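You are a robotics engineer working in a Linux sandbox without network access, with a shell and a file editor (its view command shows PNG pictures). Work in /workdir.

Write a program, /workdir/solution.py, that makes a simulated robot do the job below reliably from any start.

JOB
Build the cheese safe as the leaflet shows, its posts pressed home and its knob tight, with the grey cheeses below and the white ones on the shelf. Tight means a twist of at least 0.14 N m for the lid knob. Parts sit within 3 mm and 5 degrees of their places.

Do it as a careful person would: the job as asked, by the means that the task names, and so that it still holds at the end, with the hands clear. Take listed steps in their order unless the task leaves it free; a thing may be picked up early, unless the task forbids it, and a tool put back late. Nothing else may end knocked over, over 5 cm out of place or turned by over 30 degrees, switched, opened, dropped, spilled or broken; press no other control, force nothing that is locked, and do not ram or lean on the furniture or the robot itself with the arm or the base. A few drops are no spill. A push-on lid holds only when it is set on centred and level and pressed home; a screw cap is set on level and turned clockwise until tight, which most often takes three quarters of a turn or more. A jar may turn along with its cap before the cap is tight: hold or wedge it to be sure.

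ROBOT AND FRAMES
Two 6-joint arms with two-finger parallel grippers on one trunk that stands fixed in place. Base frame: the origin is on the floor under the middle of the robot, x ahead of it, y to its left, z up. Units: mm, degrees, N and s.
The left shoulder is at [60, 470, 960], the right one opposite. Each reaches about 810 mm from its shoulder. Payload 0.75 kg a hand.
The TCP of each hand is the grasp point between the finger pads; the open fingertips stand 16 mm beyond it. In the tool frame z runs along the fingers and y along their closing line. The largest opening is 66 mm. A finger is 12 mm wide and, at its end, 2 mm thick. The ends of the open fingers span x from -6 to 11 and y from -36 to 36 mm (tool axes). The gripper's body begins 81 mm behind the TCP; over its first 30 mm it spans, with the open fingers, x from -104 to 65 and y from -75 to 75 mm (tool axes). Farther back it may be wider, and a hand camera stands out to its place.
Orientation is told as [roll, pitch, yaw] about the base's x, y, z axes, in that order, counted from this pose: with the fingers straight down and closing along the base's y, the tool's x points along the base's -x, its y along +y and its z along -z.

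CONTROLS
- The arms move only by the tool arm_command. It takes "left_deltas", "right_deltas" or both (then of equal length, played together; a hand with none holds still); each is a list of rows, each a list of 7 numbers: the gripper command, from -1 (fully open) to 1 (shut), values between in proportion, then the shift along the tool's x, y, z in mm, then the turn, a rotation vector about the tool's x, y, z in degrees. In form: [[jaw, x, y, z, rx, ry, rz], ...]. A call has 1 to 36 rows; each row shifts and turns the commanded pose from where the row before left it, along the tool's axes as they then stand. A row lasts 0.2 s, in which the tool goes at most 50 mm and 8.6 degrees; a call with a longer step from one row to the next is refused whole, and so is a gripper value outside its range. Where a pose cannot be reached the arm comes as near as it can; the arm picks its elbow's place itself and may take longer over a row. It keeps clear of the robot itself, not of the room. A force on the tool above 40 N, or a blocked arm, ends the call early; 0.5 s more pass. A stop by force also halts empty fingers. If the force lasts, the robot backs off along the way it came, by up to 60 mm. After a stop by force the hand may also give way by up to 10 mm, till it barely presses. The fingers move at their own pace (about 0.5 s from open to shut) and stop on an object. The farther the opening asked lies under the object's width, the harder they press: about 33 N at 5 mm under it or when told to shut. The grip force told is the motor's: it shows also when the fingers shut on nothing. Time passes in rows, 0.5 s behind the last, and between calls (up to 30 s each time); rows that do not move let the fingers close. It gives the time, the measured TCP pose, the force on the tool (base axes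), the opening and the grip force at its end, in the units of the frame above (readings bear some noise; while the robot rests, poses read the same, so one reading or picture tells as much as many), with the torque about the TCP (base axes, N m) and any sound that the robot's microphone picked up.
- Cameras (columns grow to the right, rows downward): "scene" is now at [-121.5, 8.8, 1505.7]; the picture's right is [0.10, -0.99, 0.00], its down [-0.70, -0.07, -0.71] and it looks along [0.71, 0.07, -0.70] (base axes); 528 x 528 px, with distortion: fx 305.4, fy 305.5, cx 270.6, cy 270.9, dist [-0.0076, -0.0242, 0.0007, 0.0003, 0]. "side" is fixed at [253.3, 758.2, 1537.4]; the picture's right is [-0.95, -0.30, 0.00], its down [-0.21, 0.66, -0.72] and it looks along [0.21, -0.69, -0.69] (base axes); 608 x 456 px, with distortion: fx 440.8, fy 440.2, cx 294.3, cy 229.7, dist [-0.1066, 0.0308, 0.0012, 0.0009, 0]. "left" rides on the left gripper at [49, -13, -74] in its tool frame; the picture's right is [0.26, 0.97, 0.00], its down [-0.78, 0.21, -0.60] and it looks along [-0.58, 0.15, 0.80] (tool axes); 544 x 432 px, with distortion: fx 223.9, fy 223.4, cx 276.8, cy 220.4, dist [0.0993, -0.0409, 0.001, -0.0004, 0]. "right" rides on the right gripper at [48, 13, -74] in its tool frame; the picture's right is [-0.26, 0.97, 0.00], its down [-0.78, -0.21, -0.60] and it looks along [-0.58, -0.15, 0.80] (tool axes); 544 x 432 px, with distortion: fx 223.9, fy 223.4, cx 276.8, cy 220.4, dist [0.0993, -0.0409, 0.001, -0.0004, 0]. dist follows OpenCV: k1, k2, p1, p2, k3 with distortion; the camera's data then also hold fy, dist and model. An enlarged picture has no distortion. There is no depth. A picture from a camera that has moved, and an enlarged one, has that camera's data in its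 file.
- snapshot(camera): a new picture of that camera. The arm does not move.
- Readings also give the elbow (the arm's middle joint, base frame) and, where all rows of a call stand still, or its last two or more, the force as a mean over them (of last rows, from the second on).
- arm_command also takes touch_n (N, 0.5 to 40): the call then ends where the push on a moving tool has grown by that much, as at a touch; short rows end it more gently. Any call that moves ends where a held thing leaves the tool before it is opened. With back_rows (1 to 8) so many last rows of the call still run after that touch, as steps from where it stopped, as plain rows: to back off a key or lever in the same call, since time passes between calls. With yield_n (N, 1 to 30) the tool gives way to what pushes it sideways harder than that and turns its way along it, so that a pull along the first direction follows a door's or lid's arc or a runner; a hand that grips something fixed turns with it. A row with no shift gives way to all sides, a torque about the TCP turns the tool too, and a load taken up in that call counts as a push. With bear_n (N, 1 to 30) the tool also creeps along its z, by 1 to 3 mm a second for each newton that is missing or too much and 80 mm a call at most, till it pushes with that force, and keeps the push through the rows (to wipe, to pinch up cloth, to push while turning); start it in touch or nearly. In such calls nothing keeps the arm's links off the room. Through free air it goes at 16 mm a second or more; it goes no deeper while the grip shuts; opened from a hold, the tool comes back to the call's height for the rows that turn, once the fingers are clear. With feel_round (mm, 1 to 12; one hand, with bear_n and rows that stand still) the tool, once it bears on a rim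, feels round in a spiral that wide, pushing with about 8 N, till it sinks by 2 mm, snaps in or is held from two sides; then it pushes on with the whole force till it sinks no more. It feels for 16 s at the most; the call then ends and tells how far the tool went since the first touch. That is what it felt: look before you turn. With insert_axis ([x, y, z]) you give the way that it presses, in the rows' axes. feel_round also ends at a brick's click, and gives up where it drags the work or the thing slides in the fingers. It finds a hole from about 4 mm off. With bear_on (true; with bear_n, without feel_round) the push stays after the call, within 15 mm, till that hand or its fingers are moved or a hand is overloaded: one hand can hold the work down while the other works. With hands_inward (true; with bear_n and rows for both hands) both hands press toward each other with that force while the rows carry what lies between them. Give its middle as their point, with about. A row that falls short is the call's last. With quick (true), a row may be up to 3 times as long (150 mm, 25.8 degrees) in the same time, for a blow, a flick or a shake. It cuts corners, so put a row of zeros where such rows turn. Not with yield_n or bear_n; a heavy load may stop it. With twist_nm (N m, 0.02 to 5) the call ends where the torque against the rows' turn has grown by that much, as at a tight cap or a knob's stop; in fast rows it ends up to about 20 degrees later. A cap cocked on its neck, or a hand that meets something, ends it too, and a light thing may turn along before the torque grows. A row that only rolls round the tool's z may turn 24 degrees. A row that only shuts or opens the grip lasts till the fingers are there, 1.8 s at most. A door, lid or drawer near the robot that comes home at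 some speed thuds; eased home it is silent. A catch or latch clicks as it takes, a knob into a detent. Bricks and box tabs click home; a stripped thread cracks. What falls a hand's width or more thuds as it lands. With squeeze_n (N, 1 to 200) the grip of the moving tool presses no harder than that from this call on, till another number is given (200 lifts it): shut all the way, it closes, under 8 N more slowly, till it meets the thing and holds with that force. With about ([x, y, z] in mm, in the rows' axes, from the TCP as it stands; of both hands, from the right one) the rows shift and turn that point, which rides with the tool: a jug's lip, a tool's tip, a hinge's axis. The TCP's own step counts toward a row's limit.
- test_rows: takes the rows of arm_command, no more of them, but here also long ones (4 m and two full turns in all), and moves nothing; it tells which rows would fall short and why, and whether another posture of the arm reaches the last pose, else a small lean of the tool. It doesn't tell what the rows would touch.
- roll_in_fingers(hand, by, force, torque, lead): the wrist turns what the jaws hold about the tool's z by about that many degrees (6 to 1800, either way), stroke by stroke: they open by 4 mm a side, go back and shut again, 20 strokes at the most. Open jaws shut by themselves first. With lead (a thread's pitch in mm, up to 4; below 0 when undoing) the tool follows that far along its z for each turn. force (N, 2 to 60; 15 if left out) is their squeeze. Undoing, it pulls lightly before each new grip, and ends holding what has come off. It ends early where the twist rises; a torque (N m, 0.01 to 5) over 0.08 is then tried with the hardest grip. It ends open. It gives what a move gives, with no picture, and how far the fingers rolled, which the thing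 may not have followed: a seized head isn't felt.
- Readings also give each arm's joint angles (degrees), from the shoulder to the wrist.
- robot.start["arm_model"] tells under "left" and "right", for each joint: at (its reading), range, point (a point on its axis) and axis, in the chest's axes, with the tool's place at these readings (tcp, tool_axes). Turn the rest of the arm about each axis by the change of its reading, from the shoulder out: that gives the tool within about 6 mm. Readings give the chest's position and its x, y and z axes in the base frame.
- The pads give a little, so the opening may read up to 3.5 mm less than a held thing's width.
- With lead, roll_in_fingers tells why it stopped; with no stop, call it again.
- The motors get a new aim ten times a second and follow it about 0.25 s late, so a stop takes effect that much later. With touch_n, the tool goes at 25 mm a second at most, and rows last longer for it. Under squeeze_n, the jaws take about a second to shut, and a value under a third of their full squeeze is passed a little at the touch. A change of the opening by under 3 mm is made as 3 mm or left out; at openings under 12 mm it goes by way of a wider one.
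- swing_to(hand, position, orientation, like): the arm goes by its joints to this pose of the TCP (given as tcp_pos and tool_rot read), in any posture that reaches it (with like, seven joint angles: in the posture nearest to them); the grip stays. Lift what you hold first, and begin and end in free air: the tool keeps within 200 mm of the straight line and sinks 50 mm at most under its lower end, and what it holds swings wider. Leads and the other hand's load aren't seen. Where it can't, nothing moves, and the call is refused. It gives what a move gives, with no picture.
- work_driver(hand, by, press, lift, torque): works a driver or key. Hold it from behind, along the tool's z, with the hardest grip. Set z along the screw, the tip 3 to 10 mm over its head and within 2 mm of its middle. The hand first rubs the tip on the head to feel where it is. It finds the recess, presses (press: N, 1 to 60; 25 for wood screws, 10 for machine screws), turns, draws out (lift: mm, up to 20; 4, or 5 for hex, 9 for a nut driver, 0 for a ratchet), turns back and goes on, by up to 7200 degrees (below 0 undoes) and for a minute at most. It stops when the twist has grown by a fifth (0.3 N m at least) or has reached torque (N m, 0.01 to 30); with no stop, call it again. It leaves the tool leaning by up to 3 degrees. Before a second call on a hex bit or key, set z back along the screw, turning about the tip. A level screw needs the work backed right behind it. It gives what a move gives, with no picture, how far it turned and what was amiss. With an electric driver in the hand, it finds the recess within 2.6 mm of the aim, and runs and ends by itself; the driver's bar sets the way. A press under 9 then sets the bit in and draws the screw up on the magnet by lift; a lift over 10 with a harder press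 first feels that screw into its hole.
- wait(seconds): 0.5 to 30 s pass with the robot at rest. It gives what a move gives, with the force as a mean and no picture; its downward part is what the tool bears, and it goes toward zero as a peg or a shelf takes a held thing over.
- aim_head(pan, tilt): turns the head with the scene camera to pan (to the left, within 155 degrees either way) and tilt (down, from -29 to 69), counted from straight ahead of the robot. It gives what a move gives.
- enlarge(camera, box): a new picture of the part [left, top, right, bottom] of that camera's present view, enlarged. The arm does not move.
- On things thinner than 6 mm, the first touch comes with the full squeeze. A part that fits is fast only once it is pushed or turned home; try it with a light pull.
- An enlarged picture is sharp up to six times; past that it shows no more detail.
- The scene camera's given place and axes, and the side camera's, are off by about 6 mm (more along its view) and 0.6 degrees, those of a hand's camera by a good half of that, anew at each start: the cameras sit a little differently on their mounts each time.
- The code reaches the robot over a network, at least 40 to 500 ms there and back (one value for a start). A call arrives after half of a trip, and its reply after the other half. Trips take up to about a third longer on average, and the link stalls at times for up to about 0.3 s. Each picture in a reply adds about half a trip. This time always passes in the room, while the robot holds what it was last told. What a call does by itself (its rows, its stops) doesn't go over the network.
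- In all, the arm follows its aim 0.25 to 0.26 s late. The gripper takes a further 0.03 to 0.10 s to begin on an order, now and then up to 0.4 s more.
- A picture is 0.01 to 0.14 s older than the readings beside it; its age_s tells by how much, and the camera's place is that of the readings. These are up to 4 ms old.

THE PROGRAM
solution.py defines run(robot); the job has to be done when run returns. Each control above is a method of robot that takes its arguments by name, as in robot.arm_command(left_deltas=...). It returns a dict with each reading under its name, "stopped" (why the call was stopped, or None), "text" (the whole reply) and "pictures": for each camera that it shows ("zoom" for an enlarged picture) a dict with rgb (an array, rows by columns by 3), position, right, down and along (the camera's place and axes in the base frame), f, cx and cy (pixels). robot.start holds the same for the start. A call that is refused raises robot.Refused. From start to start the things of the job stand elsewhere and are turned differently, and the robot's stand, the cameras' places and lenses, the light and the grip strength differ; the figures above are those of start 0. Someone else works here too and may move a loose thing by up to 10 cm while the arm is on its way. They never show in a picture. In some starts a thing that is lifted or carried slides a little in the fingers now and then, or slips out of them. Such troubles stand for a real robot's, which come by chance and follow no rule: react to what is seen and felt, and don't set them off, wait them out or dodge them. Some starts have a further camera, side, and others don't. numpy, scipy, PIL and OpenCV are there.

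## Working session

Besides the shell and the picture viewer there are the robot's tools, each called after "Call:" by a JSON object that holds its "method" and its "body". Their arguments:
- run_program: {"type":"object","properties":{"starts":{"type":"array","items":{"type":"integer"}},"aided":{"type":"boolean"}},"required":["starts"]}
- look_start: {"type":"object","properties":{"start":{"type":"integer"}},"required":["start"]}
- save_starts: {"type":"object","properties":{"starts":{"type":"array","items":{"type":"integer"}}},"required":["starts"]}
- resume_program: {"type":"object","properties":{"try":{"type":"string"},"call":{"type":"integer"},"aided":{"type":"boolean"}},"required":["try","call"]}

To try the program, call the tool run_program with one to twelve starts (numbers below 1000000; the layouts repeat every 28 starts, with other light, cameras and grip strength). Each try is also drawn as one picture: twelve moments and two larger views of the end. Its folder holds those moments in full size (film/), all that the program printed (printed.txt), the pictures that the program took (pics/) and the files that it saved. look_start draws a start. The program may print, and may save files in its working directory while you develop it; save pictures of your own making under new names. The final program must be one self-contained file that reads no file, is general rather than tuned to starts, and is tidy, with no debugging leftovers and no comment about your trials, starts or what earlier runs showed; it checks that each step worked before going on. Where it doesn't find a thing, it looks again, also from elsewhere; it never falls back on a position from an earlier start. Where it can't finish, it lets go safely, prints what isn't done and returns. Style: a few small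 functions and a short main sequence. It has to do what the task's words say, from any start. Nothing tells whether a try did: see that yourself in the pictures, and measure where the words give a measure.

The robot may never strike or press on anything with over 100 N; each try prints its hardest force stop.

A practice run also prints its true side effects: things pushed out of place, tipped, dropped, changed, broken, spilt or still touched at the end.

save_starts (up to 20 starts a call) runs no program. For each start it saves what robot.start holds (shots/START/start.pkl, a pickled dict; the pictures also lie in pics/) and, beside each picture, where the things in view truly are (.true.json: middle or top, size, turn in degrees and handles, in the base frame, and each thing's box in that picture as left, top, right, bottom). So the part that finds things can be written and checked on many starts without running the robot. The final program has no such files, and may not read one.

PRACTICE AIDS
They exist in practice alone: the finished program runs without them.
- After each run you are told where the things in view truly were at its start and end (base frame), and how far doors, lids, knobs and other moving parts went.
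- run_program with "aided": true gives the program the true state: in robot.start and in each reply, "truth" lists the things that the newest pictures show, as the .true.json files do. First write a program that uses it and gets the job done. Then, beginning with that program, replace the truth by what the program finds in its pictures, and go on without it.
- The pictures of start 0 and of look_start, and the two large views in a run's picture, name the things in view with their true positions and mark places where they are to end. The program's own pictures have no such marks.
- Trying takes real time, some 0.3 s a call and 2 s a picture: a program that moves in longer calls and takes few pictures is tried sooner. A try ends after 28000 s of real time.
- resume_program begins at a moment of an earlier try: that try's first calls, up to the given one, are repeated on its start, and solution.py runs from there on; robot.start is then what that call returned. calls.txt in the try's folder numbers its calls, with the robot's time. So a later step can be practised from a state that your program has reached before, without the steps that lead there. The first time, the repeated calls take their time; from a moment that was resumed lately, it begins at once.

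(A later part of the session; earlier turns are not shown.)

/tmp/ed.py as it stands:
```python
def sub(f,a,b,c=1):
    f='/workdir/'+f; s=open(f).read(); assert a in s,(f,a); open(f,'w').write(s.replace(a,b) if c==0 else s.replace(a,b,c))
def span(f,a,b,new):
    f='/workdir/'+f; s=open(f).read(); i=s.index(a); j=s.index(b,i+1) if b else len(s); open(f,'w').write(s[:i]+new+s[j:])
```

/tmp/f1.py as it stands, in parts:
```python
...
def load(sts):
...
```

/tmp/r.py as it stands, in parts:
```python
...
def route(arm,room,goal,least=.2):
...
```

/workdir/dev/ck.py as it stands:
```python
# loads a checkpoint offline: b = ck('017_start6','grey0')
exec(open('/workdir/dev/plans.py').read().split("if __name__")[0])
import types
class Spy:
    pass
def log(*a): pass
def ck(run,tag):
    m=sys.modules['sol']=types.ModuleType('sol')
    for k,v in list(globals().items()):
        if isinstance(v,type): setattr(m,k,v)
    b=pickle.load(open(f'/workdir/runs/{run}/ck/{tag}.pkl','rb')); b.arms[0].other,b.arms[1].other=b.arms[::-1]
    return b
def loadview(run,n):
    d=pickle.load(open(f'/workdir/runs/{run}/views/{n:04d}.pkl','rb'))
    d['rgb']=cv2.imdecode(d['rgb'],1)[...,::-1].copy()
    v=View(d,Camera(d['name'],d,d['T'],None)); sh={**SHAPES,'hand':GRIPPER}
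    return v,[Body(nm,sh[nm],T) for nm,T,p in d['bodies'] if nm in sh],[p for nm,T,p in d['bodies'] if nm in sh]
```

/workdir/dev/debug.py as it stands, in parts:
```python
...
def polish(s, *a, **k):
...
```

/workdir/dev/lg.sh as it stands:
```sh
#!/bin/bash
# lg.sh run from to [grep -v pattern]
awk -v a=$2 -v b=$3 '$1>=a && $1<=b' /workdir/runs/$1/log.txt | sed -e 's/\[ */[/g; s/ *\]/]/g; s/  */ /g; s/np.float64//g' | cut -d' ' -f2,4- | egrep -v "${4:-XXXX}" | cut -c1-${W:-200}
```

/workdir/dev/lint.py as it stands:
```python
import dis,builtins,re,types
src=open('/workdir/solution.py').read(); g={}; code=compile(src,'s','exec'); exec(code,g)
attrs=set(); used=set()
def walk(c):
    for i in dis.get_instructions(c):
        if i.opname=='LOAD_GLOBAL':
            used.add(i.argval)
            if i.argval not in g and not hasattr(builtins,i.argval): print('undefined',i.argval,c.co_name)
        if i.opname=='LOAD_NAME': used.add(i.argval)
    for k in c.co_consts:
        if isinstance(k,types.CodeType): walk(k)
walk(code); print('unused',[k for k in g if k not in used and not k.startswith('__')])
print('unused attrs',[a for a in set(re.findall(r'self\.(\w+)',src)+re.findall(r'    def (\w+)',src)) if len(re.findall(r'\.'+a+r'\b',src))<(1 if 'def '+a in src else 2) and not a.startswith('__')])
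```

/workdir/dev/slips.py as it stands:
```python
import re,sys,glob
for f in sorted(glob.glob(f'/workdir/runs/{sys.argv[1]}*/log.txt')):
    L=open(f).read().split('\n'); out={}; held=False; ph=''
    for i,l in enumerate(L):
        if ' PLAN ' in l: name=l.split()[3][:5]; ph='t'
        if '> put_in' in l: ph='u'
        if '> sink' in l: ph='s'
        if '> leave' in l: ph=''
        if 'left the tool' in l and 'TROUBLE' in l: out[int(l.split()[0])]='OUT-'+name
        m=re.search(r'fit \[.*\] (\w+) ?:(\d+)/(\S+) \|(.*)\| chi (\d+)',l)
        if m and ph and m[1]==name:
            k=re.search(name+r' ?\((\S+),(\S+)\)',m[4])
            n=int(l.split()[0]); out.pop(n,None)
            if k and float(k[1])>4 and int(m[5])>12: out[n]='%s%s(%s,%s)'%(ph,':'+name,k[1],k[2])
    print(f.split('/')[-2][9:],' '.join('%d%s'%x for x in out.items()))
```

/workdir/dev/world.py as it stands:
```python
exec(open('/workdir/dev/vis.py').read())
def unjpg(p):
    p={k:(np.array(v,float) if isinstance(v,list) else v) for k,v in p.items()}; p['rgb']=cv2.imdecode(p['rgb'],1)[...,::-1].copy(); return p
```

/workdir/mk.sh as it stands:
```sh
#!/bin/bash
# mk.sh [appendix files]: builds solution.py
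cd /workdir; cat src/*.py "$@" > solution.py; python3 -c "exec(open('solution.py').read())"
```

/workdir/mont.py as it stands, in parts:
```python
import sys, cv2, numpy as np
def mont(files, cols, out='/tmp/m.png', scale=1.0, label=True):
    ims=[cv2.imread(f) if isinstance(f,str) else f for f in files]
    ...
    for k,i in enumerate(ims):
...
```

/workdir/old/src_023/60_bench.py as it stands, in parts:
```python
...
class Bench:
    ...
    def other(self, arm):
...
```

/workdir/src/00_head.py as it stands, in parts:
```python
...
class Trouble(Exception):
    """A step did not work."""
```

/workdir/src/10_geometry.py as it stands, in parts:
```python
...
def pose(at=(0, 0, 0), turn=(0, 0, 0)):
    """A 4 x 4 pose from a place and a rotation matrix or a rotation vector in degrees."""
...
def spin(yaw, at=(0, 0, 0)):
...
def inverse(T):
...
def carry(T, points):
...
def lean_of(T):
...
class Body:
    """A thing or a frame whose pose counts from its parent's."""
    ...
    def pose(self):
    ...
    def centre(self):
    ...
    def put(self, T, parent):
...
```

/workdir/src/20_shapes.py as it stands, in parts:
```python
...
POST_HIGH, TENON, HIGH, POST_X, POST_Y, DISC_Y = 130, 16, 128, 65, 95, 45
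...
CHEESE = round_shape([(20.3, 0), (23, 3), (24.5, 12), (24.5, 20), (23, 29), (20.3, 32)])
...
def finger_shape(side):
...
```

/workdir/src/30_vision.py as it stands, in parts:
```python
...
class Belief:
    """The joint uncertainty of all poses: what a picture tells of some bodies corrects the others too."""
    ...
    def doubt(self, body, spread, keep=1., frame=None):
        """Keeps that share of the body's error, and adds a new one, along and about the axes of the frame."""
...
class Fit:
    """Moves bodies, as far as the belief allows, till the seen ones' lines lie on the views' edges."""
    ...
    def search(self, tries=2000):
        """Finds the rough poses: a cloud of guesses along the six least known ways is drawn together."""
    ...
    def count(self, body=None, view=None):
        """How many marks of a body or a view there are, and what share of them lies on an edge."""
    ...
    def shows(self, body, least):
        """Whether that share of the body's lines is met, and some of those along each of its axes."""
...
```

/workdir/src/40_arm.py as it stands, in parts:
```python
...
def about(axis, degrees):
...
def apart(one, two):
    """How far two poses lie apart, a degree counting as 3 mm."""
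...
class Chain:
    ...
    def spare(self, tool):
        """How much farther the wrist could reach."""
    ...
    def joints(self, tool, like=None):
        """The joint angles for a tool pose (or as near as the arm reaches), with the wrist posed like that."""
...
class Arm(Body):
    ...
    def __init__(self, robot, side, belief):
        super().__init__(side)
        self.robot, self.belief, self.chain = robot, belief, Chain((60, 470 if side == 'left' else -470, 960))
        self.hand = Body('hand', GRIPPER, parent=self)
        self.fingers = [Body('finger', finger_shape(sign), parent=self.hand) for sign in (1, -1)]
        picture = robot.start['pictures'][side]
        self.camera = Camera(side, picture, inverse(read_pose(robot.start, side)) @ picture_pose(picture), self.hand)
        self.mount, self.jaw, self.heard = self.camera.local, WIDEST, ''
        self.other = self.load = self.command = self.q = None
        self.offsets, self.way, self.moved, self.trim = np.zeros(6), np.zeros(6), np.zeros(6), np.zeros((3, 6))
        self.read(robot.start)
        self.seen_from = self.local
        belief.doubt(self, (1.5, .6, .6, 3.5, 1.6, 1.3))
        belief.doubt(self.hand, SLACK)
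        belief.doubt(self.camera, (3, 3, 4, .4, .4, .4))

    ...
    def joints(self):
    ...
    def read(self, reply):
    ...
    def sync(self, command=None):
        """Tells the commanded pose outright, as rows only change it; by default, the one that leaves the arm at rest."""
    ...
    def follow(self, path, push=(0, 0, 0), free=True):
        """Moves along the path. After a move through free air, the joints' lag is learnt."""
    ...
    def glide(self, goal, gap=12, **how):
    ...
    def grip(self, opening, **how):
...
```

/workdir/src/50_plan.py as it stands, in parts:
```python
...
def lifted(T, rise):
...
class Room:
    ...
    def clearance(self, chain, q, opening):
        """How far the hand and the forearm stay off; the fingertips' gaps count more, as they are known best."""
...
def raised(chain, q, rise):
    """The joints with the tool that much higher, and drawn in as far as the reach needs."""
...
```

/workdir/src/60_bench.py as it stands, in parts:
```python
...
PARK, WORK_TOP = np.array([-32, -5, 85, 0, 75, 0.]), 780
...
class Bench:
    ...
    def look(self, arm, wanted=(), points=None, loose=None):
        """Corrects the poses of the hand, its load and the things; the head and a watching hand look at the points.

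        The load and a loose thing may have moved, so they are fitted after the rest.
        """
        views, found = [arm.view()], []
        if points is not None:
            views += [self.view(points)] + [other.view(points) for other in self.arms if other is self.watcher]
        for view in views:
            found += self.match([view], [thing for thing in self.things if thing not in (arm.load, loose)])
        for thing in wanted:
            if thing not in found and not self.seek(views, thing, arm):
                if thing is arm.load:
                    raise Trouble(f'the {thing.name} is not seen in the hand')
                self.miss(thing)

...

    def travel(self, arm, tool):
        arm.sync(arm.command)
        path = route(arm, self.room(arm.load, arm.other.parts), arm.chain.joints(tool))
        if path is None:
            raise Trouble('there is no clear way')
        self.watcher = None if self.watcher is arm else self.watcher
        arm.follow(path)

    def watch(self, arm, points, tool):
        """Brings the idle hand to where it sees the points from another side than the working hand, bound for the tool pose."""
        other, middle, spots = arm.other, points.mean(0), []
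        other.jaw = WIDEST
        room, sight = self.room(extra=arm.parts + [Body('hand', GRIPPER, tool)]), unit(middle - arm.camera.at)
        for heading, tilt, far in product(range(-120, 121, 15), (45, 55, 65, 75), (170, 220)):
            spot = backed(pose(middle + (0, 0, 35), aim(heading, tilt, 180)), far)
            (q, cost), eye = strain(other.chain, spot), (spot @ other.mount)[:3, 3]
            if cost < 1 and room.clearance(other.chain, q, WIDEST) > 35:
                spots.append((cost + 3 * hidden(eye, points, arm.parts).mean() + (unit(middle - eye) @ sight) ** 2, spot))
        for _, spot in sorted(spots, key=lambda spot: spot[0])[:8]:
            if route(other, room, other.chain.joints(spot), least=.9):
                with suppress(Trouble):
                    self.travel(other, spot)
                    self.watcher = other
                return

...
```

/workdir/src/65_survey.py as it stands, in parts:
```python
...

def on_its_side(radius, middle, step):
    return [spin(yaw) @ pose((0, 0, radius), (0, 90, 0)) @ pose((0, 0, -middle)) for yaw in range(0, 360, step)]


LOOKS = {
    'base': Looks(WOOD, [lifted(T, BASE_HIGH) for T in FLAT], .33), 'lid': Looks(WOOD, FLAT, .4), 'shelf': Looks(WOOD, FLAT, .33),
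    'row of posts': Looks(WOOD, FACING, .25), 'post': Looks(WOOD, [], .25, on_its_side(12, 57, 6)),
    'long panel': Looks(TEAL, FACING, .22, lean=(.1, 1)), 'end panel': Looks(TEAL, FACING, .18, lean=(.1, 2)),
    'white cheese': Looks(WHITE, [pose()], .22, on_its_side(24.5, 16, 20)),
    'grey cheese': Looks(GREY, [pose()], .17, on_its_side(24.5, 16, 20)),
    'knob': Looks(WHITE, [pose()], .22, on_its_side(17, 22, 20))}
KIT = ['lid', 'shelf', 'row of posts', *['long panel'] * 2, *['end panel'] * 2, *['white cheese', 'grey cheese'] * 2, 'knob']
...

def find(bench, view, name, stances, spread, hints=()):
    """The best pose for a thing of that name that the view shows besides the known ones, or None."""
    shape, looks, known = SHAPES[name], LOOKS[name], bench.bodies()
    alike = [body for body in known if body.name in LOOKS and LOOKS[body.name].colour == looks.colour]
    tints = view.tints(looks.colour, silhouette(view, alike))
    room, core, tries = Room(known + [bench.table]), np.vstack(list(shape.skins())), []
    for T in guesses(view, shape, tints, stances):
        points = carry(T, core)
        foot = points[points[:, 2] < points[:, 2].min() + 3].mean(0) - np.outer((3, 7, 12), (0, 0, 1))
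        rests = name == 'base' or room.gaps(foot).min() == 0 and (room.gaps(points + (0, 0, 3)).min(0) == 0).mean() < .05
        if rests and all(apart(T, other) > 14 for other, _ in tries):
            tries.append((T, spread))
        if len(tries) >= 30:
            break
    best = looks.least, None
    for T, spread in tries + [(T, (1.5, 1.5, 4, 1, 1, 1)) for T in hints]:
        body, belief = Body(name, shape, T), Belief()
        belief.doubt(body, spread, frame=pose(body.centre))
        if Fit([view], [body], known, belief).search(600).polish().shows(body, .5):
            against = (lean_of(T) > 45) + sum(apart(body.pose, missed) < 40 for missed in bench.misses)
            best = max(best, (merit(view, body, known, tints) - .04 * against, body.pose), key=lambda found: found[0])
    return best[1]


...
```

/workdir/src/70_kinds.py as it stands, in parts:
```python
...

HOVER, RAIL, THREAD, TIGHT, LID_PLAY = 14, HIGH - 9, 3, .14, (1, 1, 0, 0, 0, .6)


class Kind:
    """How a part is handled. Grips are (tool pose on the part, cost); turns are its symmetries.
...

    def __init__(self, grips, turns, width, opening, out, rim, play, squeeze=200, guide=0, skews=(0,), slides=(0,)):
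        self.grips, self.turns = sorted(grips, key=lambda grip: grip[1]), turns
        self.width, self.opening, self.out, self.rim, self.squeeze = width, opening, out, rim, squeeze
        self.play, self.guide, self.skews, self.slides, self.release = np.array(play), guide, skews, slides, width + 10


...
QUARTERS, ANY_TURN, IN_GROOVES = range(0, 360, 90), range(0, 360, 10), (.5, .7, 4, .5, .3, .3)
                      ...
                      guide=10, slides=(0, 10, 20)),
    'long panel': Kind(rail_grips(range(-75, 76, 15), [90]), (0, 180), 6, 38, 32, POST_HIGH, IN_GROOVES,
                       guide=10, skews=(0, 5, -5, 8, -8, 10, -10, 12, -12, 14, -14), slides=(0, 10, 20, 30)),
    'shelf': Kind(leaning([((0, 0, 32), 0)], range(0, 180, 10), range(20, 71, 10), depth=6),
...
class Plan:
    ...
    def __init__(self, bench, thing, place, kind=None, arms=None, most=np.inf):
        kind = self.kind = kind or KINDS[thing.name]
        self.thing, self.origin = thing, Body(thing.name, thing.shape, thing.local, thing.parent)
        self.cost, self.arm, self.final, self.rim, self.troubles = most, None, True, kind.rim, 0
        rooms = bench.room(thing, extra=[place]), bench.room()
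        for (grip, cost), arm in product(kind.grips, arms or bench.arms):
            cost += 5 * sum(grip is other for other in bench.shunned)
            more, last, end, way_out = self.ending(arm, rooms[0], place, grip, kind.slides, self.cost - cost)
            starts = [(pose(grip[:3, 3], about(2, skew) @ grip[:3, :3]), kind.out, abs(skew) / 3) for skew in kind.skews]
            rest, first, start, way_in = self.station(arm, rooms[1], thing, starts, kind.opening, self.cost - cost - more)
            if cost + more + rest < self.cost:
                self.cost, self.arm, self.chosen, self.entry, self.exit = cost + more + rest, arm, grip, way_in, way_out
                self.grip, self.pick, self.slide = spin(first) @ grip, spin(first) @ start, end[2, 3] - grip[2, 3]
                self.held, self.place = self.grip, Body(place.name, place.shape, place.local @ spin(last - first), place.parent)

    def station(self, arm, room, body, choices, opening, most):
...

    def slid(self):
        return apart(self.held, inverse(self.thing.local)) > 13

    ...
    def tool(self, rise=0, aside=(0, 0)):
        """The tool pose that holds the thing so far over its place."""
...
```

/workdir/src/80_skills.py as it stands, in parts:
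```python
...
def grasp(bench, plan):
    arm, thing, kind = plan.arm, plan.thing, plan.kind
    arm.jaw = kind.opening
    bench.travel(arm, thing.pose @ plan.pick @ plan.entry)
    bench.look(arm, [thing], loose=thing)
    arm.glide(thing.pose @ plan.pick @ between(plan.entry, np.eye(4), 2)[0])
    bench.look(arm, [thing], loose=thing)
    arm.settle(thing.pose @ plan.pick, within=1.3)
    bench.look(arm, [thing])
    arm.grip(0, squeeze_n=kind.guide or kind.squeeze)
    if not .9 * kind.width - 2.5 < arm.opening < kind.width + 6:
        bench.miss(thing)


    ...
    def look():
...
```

```bash
cd /workdir; head -30 dev/plans.py | cut -c1-160; cat > dev/stance.py <<'EOF'
exec(open('/workdir/dev/ck.py').read())
import glob,re
def stances(thing):
    foot = np.r_[thing.centre[:2], carry(thing.pose, thing.shape.points)[:, 2].min()]
    looks = LOOKS[thing.name]
    return [pose(foot) @ T for T in looks.standing + looks.lying[:9]]
def scores(views,thing,bodies):
    out=[]
    for T in stances(thing):
        body, belief = Body(thing.name, CHEESE, T), Belief()
        belief.doubt(body, (5,5,1.5,1,1,8), frame=pose(body.centre))
        fit = Fit(views, [body], [b for b in bodies if b is not thing], belief).search(600).polish()
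        out.append((fit.count(body)[1],fit.count(body)[0]))
    return out
for run in sys.argv[1:]:
    L=open(f'/workdir/runs/{run}/log.txt').read().split('\n'); todo=[]; name=None; ing=0
    for l in L:
        if 'PLAN' in l: name=' '.join(l.split('PLAN')[1].split()[:2])
        if not name or 'cheese' not in name: continue
        if '> grasp' in l: ing=2
        if ing and ' fit' in l:
            n=int(l.split()[0])
            if not todo or todo[-1][1]!=[n]: todo.append((name,[n],'g')); ing-=1
        if 'LEFT' in l: n=int(l.split()[0]); todo.append((name,[n-2,n-1,n],'L'))
    res=[]
    for name,ns,tag in todo:
        ns=[n for n in ns if os.path.exists(f'/workdir/runs/{run}/views/{n:04d}.pkl')]
        if not ns: continue
        vs=[loadview(run,n) for n in ns]; v,bodies,_=vs[-1]
        hands=[b for b in bodies if b.name=='hand']
        raw=pickle.load(open(f'/workdir/runs/{run}/views/{ns[-1]:04d}.pkl','rb'))
        fs=[T for nm,T,p in raw['bodies'] if nm=='finger']
        bodies=bodies+[Body('finger',finger_shape(s),T) for T,s in zip(fs,(1,-1,1,-1))]
        thing=min([b for b in bodies if b.name==name],key=lambda b: np.linalg.norm(b.centre-carry(vs[0][0].pose,(0,0,120))))
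        t=min([t for t in raw['truth'] if 'goat' in t['name']],key=lambda t: np.linalg.norm(t['centre']-thing.centre))
        s=scores([x[0] for x in vs],thing,bodies)
        res.append('%s%d%s t%d %.2f/%.2f'%(tag,ns[-1],name[0],t['tilt'],s[0][0],max(s[1:])[0]))
    print(run,' | '.join(res),flush=True)
EOF
cat > /tmp/x.sh <<'EOF'
cd /workdir; ./mk.sh; (timeout 550 python3 dev/stance.py 026_start100 026_start89 > /tmp/a.txt 2>&1 &) ; timeout 550 python3 dev/stance.py 026_start110 026_start90 026_start106; sleep 5; cat /tmp/a.txt
EOF
bash /tmp/x.sh
```

```text
exec(open('/workdir/dev/world.py').read())
exec(open('/workdir/dev/debug.py').read().split('class Spy')[0])
_d=open('/workdir/dev/debug.py').read(); exec(_d[_d.index('def true_pose'):_d.index('def report')])
def truths(st):
    th=[]
    for cam in ('scene','side','left','right'):
        try:
            for t in json.load(open(f'/workdir/shots/{st}/pics/000_{cam}.true.json'))['things']:
                if all(t['centre']!=u['centre'] for u in th): th.append(t)
        except FileNotFoundError: pass
    return th
class FakeRobot:
    def __init__(s,st): s.start=pickle.load(open(f'/workdir/shots/{st}/start.pkl','rb'))
def fake(st):
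    bench=Bench(FakeRobot(st)); bench.table.local=pose((0,0,784))
    for t in truths(st):
        n,T=true_pose(t)
        if n:
            if 'cheese' in n: T[2,3]=784
            b=bench.add(n,pose((0,0,-784))@T,bench.table)
            if 'panel' in n: bench.add('rack',spin(0,(*b.at[:2],0)),bench.table)
    bench.add('stand',spin(0,(*np.mean([p.at[:2] for p in bench.named('post')],0),0)),bench.table)
    for a in bench.arms: a.stand_at(a.chain.tool(PARK))
    return bench
def tell(p,t):
    if not hasattr(p,'arm'): return print('  ',p.thing.name,'NONE','%.1fs'%t)
    T,U=p.thing.pose@p.pick,lifted(p.place.pose@p.grip,p.slide)
    print('  ',p.thing.name,p.arm.name[0],'cost %.1f'%p.cost,'grip',p.grip[:3,3].round(),'tilt %.0f'%(180-lean_of(T)),'roll',180*int(T[2,0]>0),'head',*['%.0f'%n
def study(st,posts=False,way=42):
    b=fake(st); base=b.base; print('start',st,'y0',base.at[1],len(b.things))
026_start110 g307g t32 0.88/0.57 | g309g t32 0.86/0.51 | L351g t0 0.98/0.70 | g358g t0 1.00/0.84 | g360g t0 0.96/0.83 | L389g t0 0.99/0.83 | g626w t0 1.00/0.79 | g628w t0 1.00/0.73 | L665w t0 0.86/0.67 | g671w t0 1.00/0.79 | g673w t0 1.00/0.87 | L705w t0 0.73/0.68
026_start90 g322g t0 0.72/0.57 | g324g t0 0.53/0.60 | L369g t0 0.93/0.69 | g376g t0 1.00/0.68 | g378g t0 1.00/0.67 | L417g t0 0.89/0.67 | g425g t0 0.92/0.66 | g427g t0 0.92/0.56 | L492g t0 0.97/0.65 | g498g t0 0.87/0.69 | g500g t0 0.98/0.66 | L548g t0 0.91/0.67 | g781w t0 0.96/0.80 | g783w t0 0.95/0.73 | L815w t0 0.76/0.55 | g822w t0 1.00/0.82 | g824w t0 1.00/0.79 | g844w t0 1.00/0.82 | g846w t0 1.00/0.76 | L877w t0 0.96/0.82 | g884w t0 1.00/0.80 | g886w t0 1.00/0.77 | L929w t0 0.60/0.63
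026_start106 g346g t0 0.81/0.56 | g348g t0 0.92/0.72 | L388g t0 0.97/0.77 | g395g t0 1.00/0.64 | g397g t0 0.94/0.58 | L458g t0 0.84/0.65 | g465g t0 1.00/0.63 | g467g t0 0.98/0.63 | L499g t0 0.94/0.67 | g745w t0 1.00/0.71 | g747w t0 1.00/0.64 | L804w t0 0.96/0.74 | g811w t0 1.00/0.84 | g813w t0 1.00/0.82 | L866w t0 0.84/0.73 | g873w t0 1.00/0.83 | g875w t0 1.00/0.76 | L932w t0 0.98/0.81 | g939w t0 1.00/0.89 | g941w t0 1.00/0.74 | L971w t0 0.74/0.71
026_start100 g311g t0 0.88/0.67 | g313g t0 0.79/0.62 | L343g t0 0.92/0.66 | g350g t0 1.00/0.66 | g352g t0 1.00/0.62 | g378g t0 1.00/0.68 | g380g t0 1.00/0.62 | g405g t0 1.00/0.64 | g407g t0 1.00/0.61 | g427g t0 0.74/0.74 | g429g t0 0.65/0.81 | g515g t84 0.78/0.97 | g517g t84 0.59/0.91 | L567g t85 0.63/0.92 | g573g t85 0.75/0.95 | g575g t85 0.79/0.72 | L615g t85 0.69/0.93 | g621g t85 0.69/1.00 | g623g t85 0.74/0.98 | L672g t85 0.70/0.96 | g880w t0 0.96/0.73 | g882w t0 0.92/0.71 | L914w t0 0.81/0.66 | g921w t0 1.00/0.76 | g923w t0 1.00/0.66 | L963w t0 1.00/0.83 | g970w t0 1.00/0.82 | g972w t0 1.00/0.79 | L1003w t0 0.68/0.76
026_start89 g338g t0 1.00/0.79 | g340g t0 1.00/0.75 | L380g t0 0.98/0.69 | g387g t0 1.00/0.85 | g389g t0 0.85/0.80 | L420g t0 0.98/0.72 | g667w t28 0.76/0.72 | g669w t28 0.66/0.76 | L708w t0 0.85/0.60 | g714w t0 1.00/0.85 | g716w t0 1.00/0.80 | L757w t0 0.68/0.66 | g763w t0 0.82/0.68 | g765w t0 0.69/0.68 | L811w t0 0.66/0.61
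```

```bash
cd /workdir; cat > /tmp/t.py <<'EOF'
exec(open('/workdir/dev/ck.py').read())
b=ck('026_start102','7'); L,R=b.arms
print(R.joints, R.hand.at, L.hand.at, L.joints)
room=b.room(None,L.parts); 
print('clear',room.clearance(R.chain,R.joints,66), b.room().clearance(R.chain,R.joints,66), 'left', b.room(None,R.parts).clearance(L.chain,L.joints,59))
for r in (28,56,84,140): print(r, room.clearance(R.chain,raised(R.chain,R.joints,r),66))
t=route(R,room,PARK,least=-1); print(len(t),[round(room.clearance(R.chain,R.chain.joints(x),66)) for x in t])
print(route(L,b.room(None,R.parts),PARK) is not None)
EOF
python3 /tmp/t.py;  W=170 dev/lg.sh 026_start102 318 345 'sync|find|STATE|fit' | head -20; ls runs/026_start102/film | head -20
```

```text
[ 79.31  43.03  63.77 -69.59  59.84 -85.04] [333.01 103.7  964.99] [519.84 147.33 900.96] [ 44.89  54.76  37.13 -28.86  95.81 102.41]
clear 40.0 40.0 left 21.39858332462643
28 39.20408618238643
56 27.512859513132767
84 18.131054758469727
140 7.663432243568167
51 [40, 34, 25, 17, 0, 0, 0, 0, 0, 0, 0, 12, 26, 25, 25, 33, 40, 40, 40, 40, 40, 40, 40, 40, 40, 40, 40, 40, 40, 40, 40, 40, 40, 40, 40, 40, 40, 40, 40, 40, 40, 40, 40, 40, 40, 40, 40, 40, 40, 40, 40]
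True
320 move r 25 at [412.2 -689.2 1134.7] err [1.59 -0.08 -0.46] [0.22 -0.29 0.06] F [0.7 0.7 -1.9] op 65.9 
320 > grasp
323 move l 37 at [508.3 314.1 877.4] err [1.19 1.4 -0.27] [0.05 -0.25 0.05] F [-0.7 -0.2 1.] op 63.7 
325 move l 4 at [508.8 308.1 842.5] err [0.99 0.72 1.37] [-0.03 -0.4 0.16] F [1.1 -0.1 1.1] op 63.7 
327 move l 4 at [508.9 301. 802.2] err [-1.72 0.87 0.14] [-0.06 0.44 -0.01] F [-3.1 0.7 0.6] op 63.7 
328 move l 1 at [510.5 300.2 801.7] err [-0.1 0.12 -0.36] [-0.12 0.25 0.08] F [-2. 0.2 1.1] op 63.7 
331 move l 4 at [510. 298.5 838.3] err [-2.16 -0.28 -3.02] [-0.02 0.02 -0.21] F [0.5 -0.3 -2.5] op 47.0 {'push': (0, 0, 0), 'free': False}
333 > withdraw
334 move l 1 at [511.9 298.8 840.3] err [2.01 0.74 0.47] [-0.03 -0.33 0.17] F [2.7 -0.7 -2.6] op 47.0 {'push': (0, 0, 0), 'free': False}
334 > put_in
337 move l 53 at [528.2 160. 858.8] err [-1.4 -1.41 0.] [-0.04 -0.09 -0.04] F [-0.6 0.7 0.4] op 47.0 
340 move r 59 at [333. 104.5 967.5] err [-0.86 -0.84 -0.74] [-0.13 0.27 0.16] F [-0.5 -0.5 1.9] op 65.9 
340 > line_up
344 move l 1 at [529.6 160.8 848.6] err [0.22 -0.93 -0.29] [-0.09 -0.14 -0.12] F [1.1 -0.4 0.1] op 47.0 
345 move l 1 at [528.3 162.3 847.5] err [-1.06 0.57 -1.37] [-0.12 0.19 -0.16] F [3.8 -4.2 -0.3] op 47.0 
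00_0s.png
01_51s.png
02_88s.png
03_121s.png
04_152s.png
05_190s.png
06_269s.png
07_338s.png
08_424s.png
09_536s.png
10_709s.png
11_795s.png
```

```bash
cd /workdir/runs/026_start89/ov; ls | sed -n '/^08[2-5]/p' | tr '\n' ' '; python3 /workdir/mont.py 3 0.55 0825.jpg 0830.jpg 0831.jpg 0851.jpg; cd /workdir; python3 dev/slips.py 023;  python3 dev/slips.py 024
```

```text
0820.jpg 0825.jpg 0830.jpg 0831.jpg 0847.jpg 0851.jpg 28 832u:long(5.9,5.1) 898t:long(4.2,6.3)
29 578t:long(14.4,8.0) 584u:long(12.9,4.7) 598u:long(16.0,3.1) 600OUT-long 611u:long(16.5,3.0) 633t:long(20.4,3.1) 655t:long(15.3,2.4) 677t:long(10.0,2.1)
33 663t:white(9.1,25.5) 757u:long(4.2,3.4)
34 690u:white(4.7,2.0) 842t:long(7.9,6.4) 853u:long(7.3,5.9) 865u:long(4.3,0.9) 904t:long(5.7,6.0) 910u:long(10.1,4.7) 917u:long(21.1,9.3) 923u:long(19.1,10.7) 937u:long(7.0,3.0) 944u:long(5.6,2.4) 1003s:long(15.6,6.1) 1031t:long(7.3,7.6) 1044u:long(16.9,0.6) 1108t:long(7.5,6.2) 1114u:long(13.7,8.2) 1173t:lid(5.1,0.1)
37 
38 566OUT-white 574u:white(17.4,0.2)
40 258t:grey(7.1,1.9) 670t:long(4.7,5.3) 676u:long(4.5,5.3)
46 721u:long(7.9,1.9) 782t:long(7.2,6.5) 787u:long(7.2,6.2)
47 235t:grey(62.9,22.4) 248u:grey(6.0,17.2) 675u:long(15.1,7.4)
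48 286u:grey(8.3,23.4) 763t:long(8.2,5.9) 769u:long(7.2,5.9) 838t:lid(8.4,0.9) 847t:lid(4.2,1.5)
50 308t:grey(6.0,2.2) 326u:grey(5.1,6.8) 611OUT-grey
54 274t:grey(7.7,2.7)
57 674OUT-white 817u:long(9.5,6.5) 926u:long(14.8,8.7) 966t:long(11.3,1.8) 1016t:lid(7.1,0.0) 1026t:lid(5.8,2.3) 1069OUT-lid
59 821t:long(15.3,6.8) 829u:long(10.3,4.8) 920s:long(11.2,5.2) 924s:long(11.3,5.4) 928s:long(11.3,5.3) 932s:long(15.2,7.6) 941s:long(22.9,10.7)
61 786t:long(16.3,7.7)
62 51u:post(6.6,3.2) 721t:white(8.2,1.5)
66 317t:grey(31.6,5.2) 354u:grey(5.5,1.1) 726t:long(19.7,10.6) 734u:long(54.5,16.0) 742u:long(25.5,17.1)
74 834t:long(6.9,1.4) 843u:long(7.2,0.4) 926t:long(20.7,10.9)
75 
76 306t:grey(4.6,0.6)
78 376t:grey(4.8,0.0) 661t:shelf(30.2,13.4) 957s:long(10.7,5.2) 961s:long(9.7,4.6)
82 797s:long(20.6,9.0)
```

View /tmp/m.png

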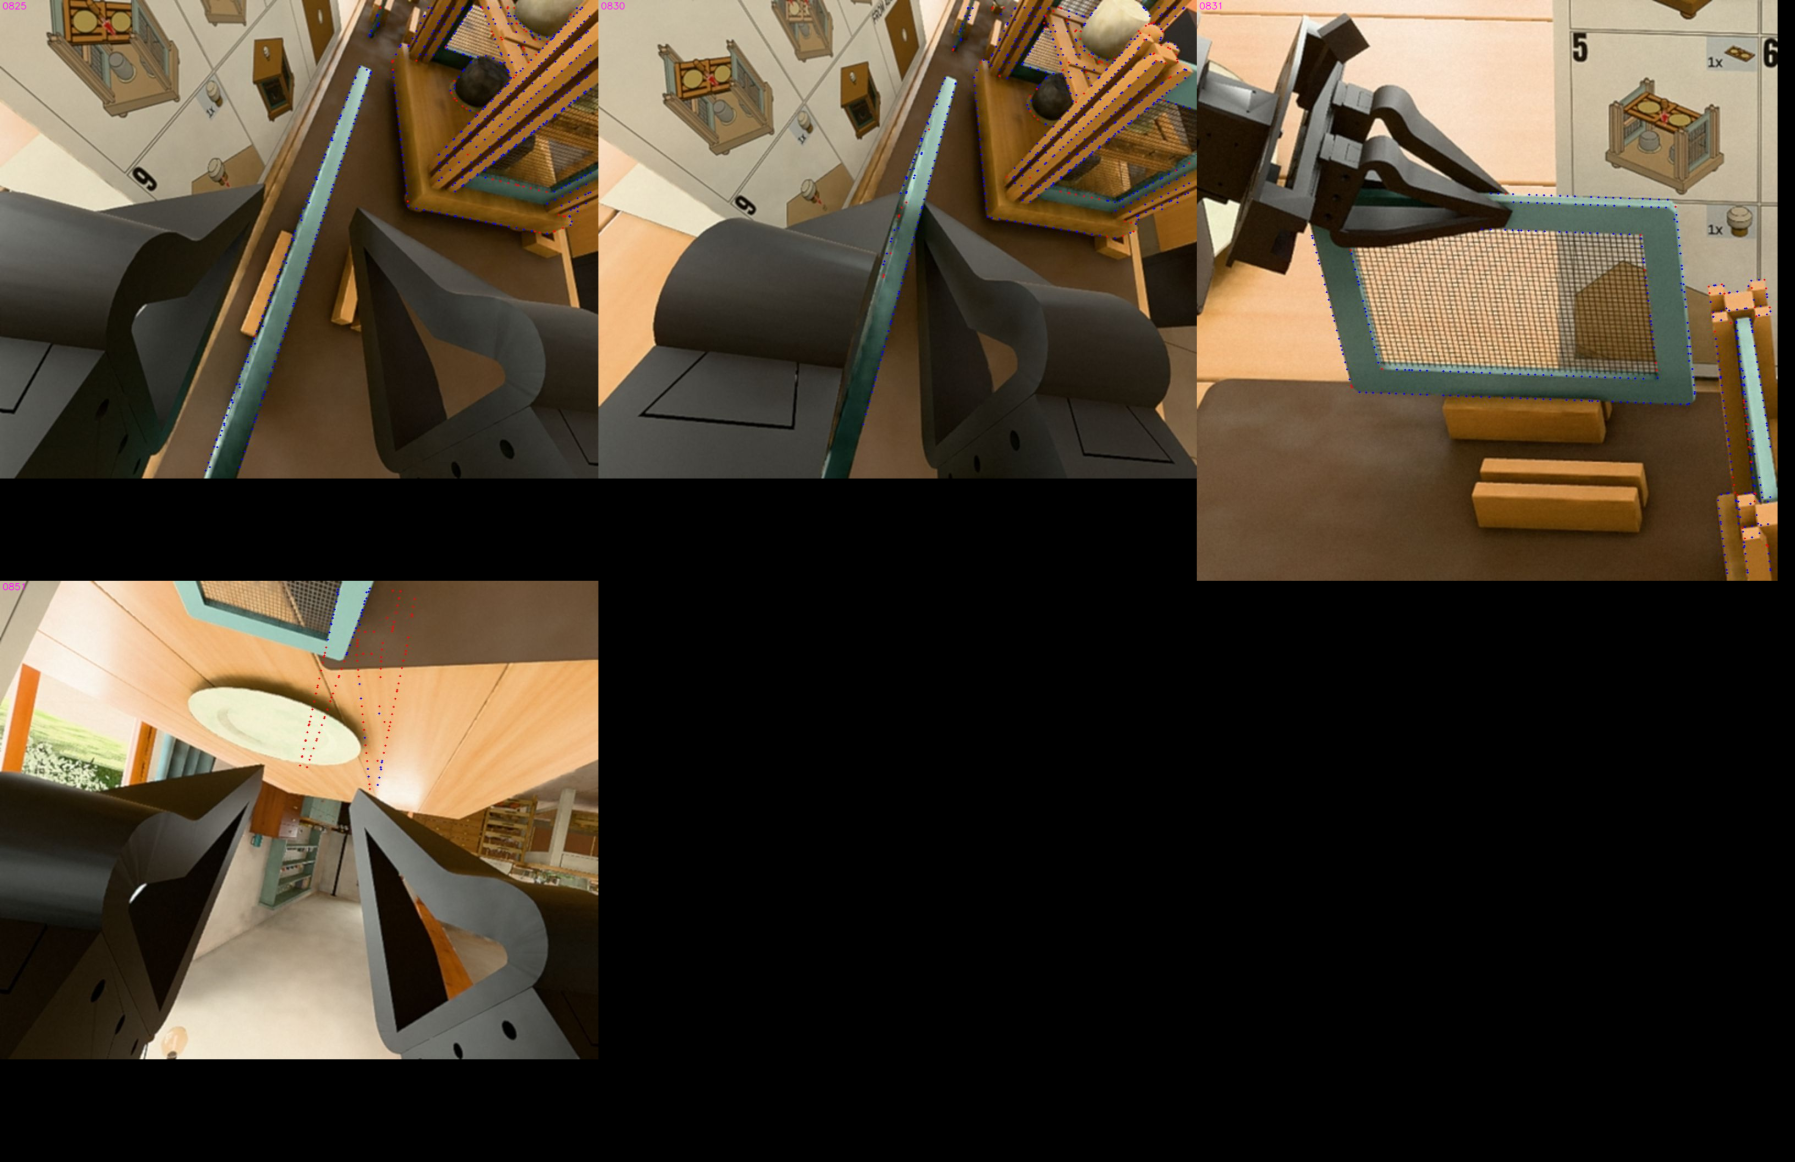

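```bash
cd /workdir; cat > /tmp/e.py <<'EOF'
import sys; sys.path.insert(0,'dev')
from ed import *
f='src/70_kinds.py'
sub(f,"guide=0, skews=(0,), slides=(0,)):","guide=0, skews=SKEWS[:1], slides=(0,)):")
sub(f,'''LID_PLAY = 14, HIGH - 9, 3, .14, (1, 1, 0, 0, 0, .6)
''','''LID_PLAY = 14, HIGH - 9, 3, .14, (1, 1, 0, 0, 0, .6)
SKEWS = [sign * np.array([0, lean, yaw]) for lean, yaw in ((0, 0), (0, 3), (0, 5), (2, 6), (4, 6), (7, 6.5))
         for sign in (1, -1)][1:]
''')
sub(f,'''(0, 180), 6, 38, 32, POST_HIGH, IN_GROOVES,
                       guide=10, skews=(0, 5, -5, 8, -8, 10, -10, 12, -12, 14, -14), slides=(0, 10, 20, 30)),''','''(0, 180), 6, 30, 32, POST_HIGH, IN_GROOVES,
                       guide=10, skews=SKEWS, slides=(0, 10, 20, 30)),''')
sub(f,'''            starts = [(pose(grip[:3, 3], about(2, skew) @ grip[:3, :3]), kind.out, abs(skew) / 3) for skew in kind.skews]
''','''            starts = [(pose(grip[:3, 3], skew) @ pose(turn=grip[:3, :3]), kind.out, skew @ skew / 25) for skew in kind.skews]
''')
sub(f,'''                self.held, self.place = self.grip, Body(place.name, place.shape, place.local @ spin(last - first), place.parent)
''','''                self.held, self.picks = self.grip, [spin(first) @ pick for pick, *_ in starts]
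                self.place = Body(place.name, place.shape, place.local @ spin(last - first), place.parent)
''')
sub(f,'''    def slid(self):''','''    def ease(self):
        """Skewed jaws make a panel bind in its rack: they are skewed no more than the hand's true place demands."""
        high, slack = lifted(self.thing.pose, self.kind.out), inverse(self.arm.hand.local)
        self.pick = max(self.picks, key=lambda pick: min(self.arm.chain.spare(high @ pick @ slack), 6))

    def slid(self):''')
f='src/80_skills.py'
sub(f,'''    bench.look(arm, [thing], loose=thing)
    arm.glide(''','''    bench.look(arm, [thing], loose=thing)
    plan.ease()
    arm.glide(''')
sub('src/40_arm.py','(1.5, .6, .6, 3.5, 1.6, 1.3)','(1.5, .3, .3, 3.5, 1.6, 1.3)')
f='src/60_bench.py'
span(f,'    def travel(self, arm, tool):','    def watch(','''    def travel(self, arm, tool):
        """Takes the hand to the tool pose. Where the other one is in the way and holds nothing, it is parked first."""
        for mover, goal in ((arm, tool), (arm.other, arm.other.chain.tool(PARK)), (arm, tool)):
            mover.sync(mover.command)
            path = route(mover, self.room(mover.load, mover.other.parts), mover.chain.joints(goal))
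            if path is not None:
                self.watcher = None if self.watcher is mover else self.watcher
                mover.follow(path)
                if mover is arm:
                    return
            elif not arm.other.jaw:
                break
        raise Trouble('there is no clear way')

''')
sub(f,'''        for thing in wanted:
            if thing not in found''','''        for thing in wanted:
            if thing.shape is CHEESE and thing is not arm.load:
                check_stance(self, views, thing)
            if thing not in found''')
f='src/65_survey.py'
sub(f,'''def on_its_side(radius, middle, step):
    return [spin(yaw) @ pose((0, 0, radius), (0, 90, 0)) @ pose((0, 0, -middle)) for yaw in range(0, 360, step)]
''','''def on_its_side(radius, middle, yaws):
    return [spin(yaw) @ pose((0, 0, radius), (0, 90, 0)) @ pose((0, 0, -middle)) for yaw in yaws]


def lies(T):
    return lean_of(T) > 45
''')
sub(f,'on_its_side(12, 57, 6)','on_its_side(12, 57, range(0, 360, 6))')
sub(f,'on_its_side(24.5, 16, 20)','on_its_side(24.5, 16, range(100, 270, 20))',0)
sub(f,'on_its_side(17, 22, 20)','on_its_side(17, 22, range(0, 360, 20))')
sub(f,'''        body, belief = Body(name, shape, T), Belief()
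        belief.doubt(body, spread, frame=pose(body.centre))
        if Fit([view], [body], known, belief).search(600).polish().shows(body, .5):
            against = (lean_of(T) > 45) + sum(apart(body.pose, missed) < 40 for missed in bench.misses)
''','''        body = Body(name, shape, T)
        if try_out([view], body, spread, known).shows(body, .5):
            against = lies(T) + sum(apart(body.pose, missed) < 40 for missed in bench.misses)
''')
sub(f,'''def find(bench''','''def try_out(views, body, spread, known):
    """Fits a body that is only guessed, and leaves all else as it is."""
    belief = Belief()
    belief.doubt(body, spread, frame=pose(body.centre))
    return Fit(views, [body], known, belief).search(600).polish()


def check_stance(bench, views, cheese):
    """From afar a cheese on its side looks much like one that stands, so both are tried from near."""
    foot = pose((*cheese.centre[:2], carry(cheese.pose, CHEESE.points)[:, 2].min()))
    known, best = [body for body in bench.bodies() if body is not cheese], (0, cheese.pose)
    for stance in [pose()] + LOOKS[cheese.name].lying:
        body = Body(cheese.name, CHEESE, foot @ stance)
        count, share = try_out(views, body, (6, 6, 1.5, 1, 1, 8), known).count(body)
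        if count > 20 and share > (.87 if lies(stance) else .5):
            best = max(best, (share - .13 * lies(stance), body.pose), key=lambda found: found[0])
        if best[0] > .87:
            break
    if lies(best[1]) != lies(cheese.pose):
        cheese.put(best[1], cheese.parent)
        bench.belief.doubt(cheese, (2, 2, 2, 3, 3, 3), keep=0)
        raise Trouble(f'the {cheese.name} lies otherwise than it seemed')


def find(bench''')
EOF
python3 /tmp/e.py; ./mk.sh; python3 dev/lint.py; cat > /tmp/t.py <<'EOF'
exec(open('/workdir/dev/stance.py').read().split('for run in sys')[0])
class B:
    belief=Belief()
    def bodies(s): return s.b
for n in (427,429,434,515,517,519):
    v,bodies,_=loadview('026_start100',n); raw=pickle.load(open(f'/workdir/runs/026_start100/views/{n:04d}.pkl','rb'))
    fs=[T for nm,T,p in raw['bodies'] if nm=='finger']; bodies+=[Body('finger',finger_shape(s),T) for T,s in zip(fs,(1,-1,1,-1))]
    th=min([b for b in bodies if b.name=='grey cheese'],key=lambda b: np.linalg.norm(b.centre-carry(v.pose,(0,0,120))))
    th.parent=Body('w'); b=B(); b.b=bodies; c=th.centre.round(); l=lean_of(th.pose); t=time.time()
    try: check_stance(b,[v],th); r='same'
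    except Trouble: r='SWITCH'
    print(n,c,round(l),r,th.centre.round(),'%.1fs'%(time.time()-t),[t['centre'] for t in raw['truth'] if 'grey' in t['name']])
EOF
python3 /tmp/t.py; cd runs/026_start100/ov; python3 /workdir/mont.py 3 0.5 0427.jpg 0429.jpg 0515.jpg
```

```text
unused ['run']
unused attrs ['worth', 'clear', 'part']
427 [509. 149. 809.] 90 SWITCH [511. 151. 801.] 0.3s [[507.0, 154.0, 800.0], [520.0, -79.0, 842.0]]
429 [510. 145. 797.] 90 SWITCH [510. 145. 797.] 0.3s [[507.0, 154.0, 800.0], [520.0, -79.0, 842.0]]
434 [509. 145. 796.] 90 same [509. 145. 796.] 0.3s [[507.0, 154.0, 800.0], [520.0, -79.0, 842.0]]
515 [421.  42. 825.] 1 SWITCH [420.  41. 830.] 0.2s [[419.0, 47.0, 823.0], [520.0, -79.0, 842.0]]
517 [420.  41. 825.] 1 SWITCH [421.  42. 828.] 0.3s [[419.0, 47.0, 823.0], [520.0, -79.0, 842.0]]
519 [420.  42. 824.] 1 SWITCH [422.  43. 824.] 0.3s [[419.0, 47.0, 823.0], [520.0, -79.0, 842.0]]
```

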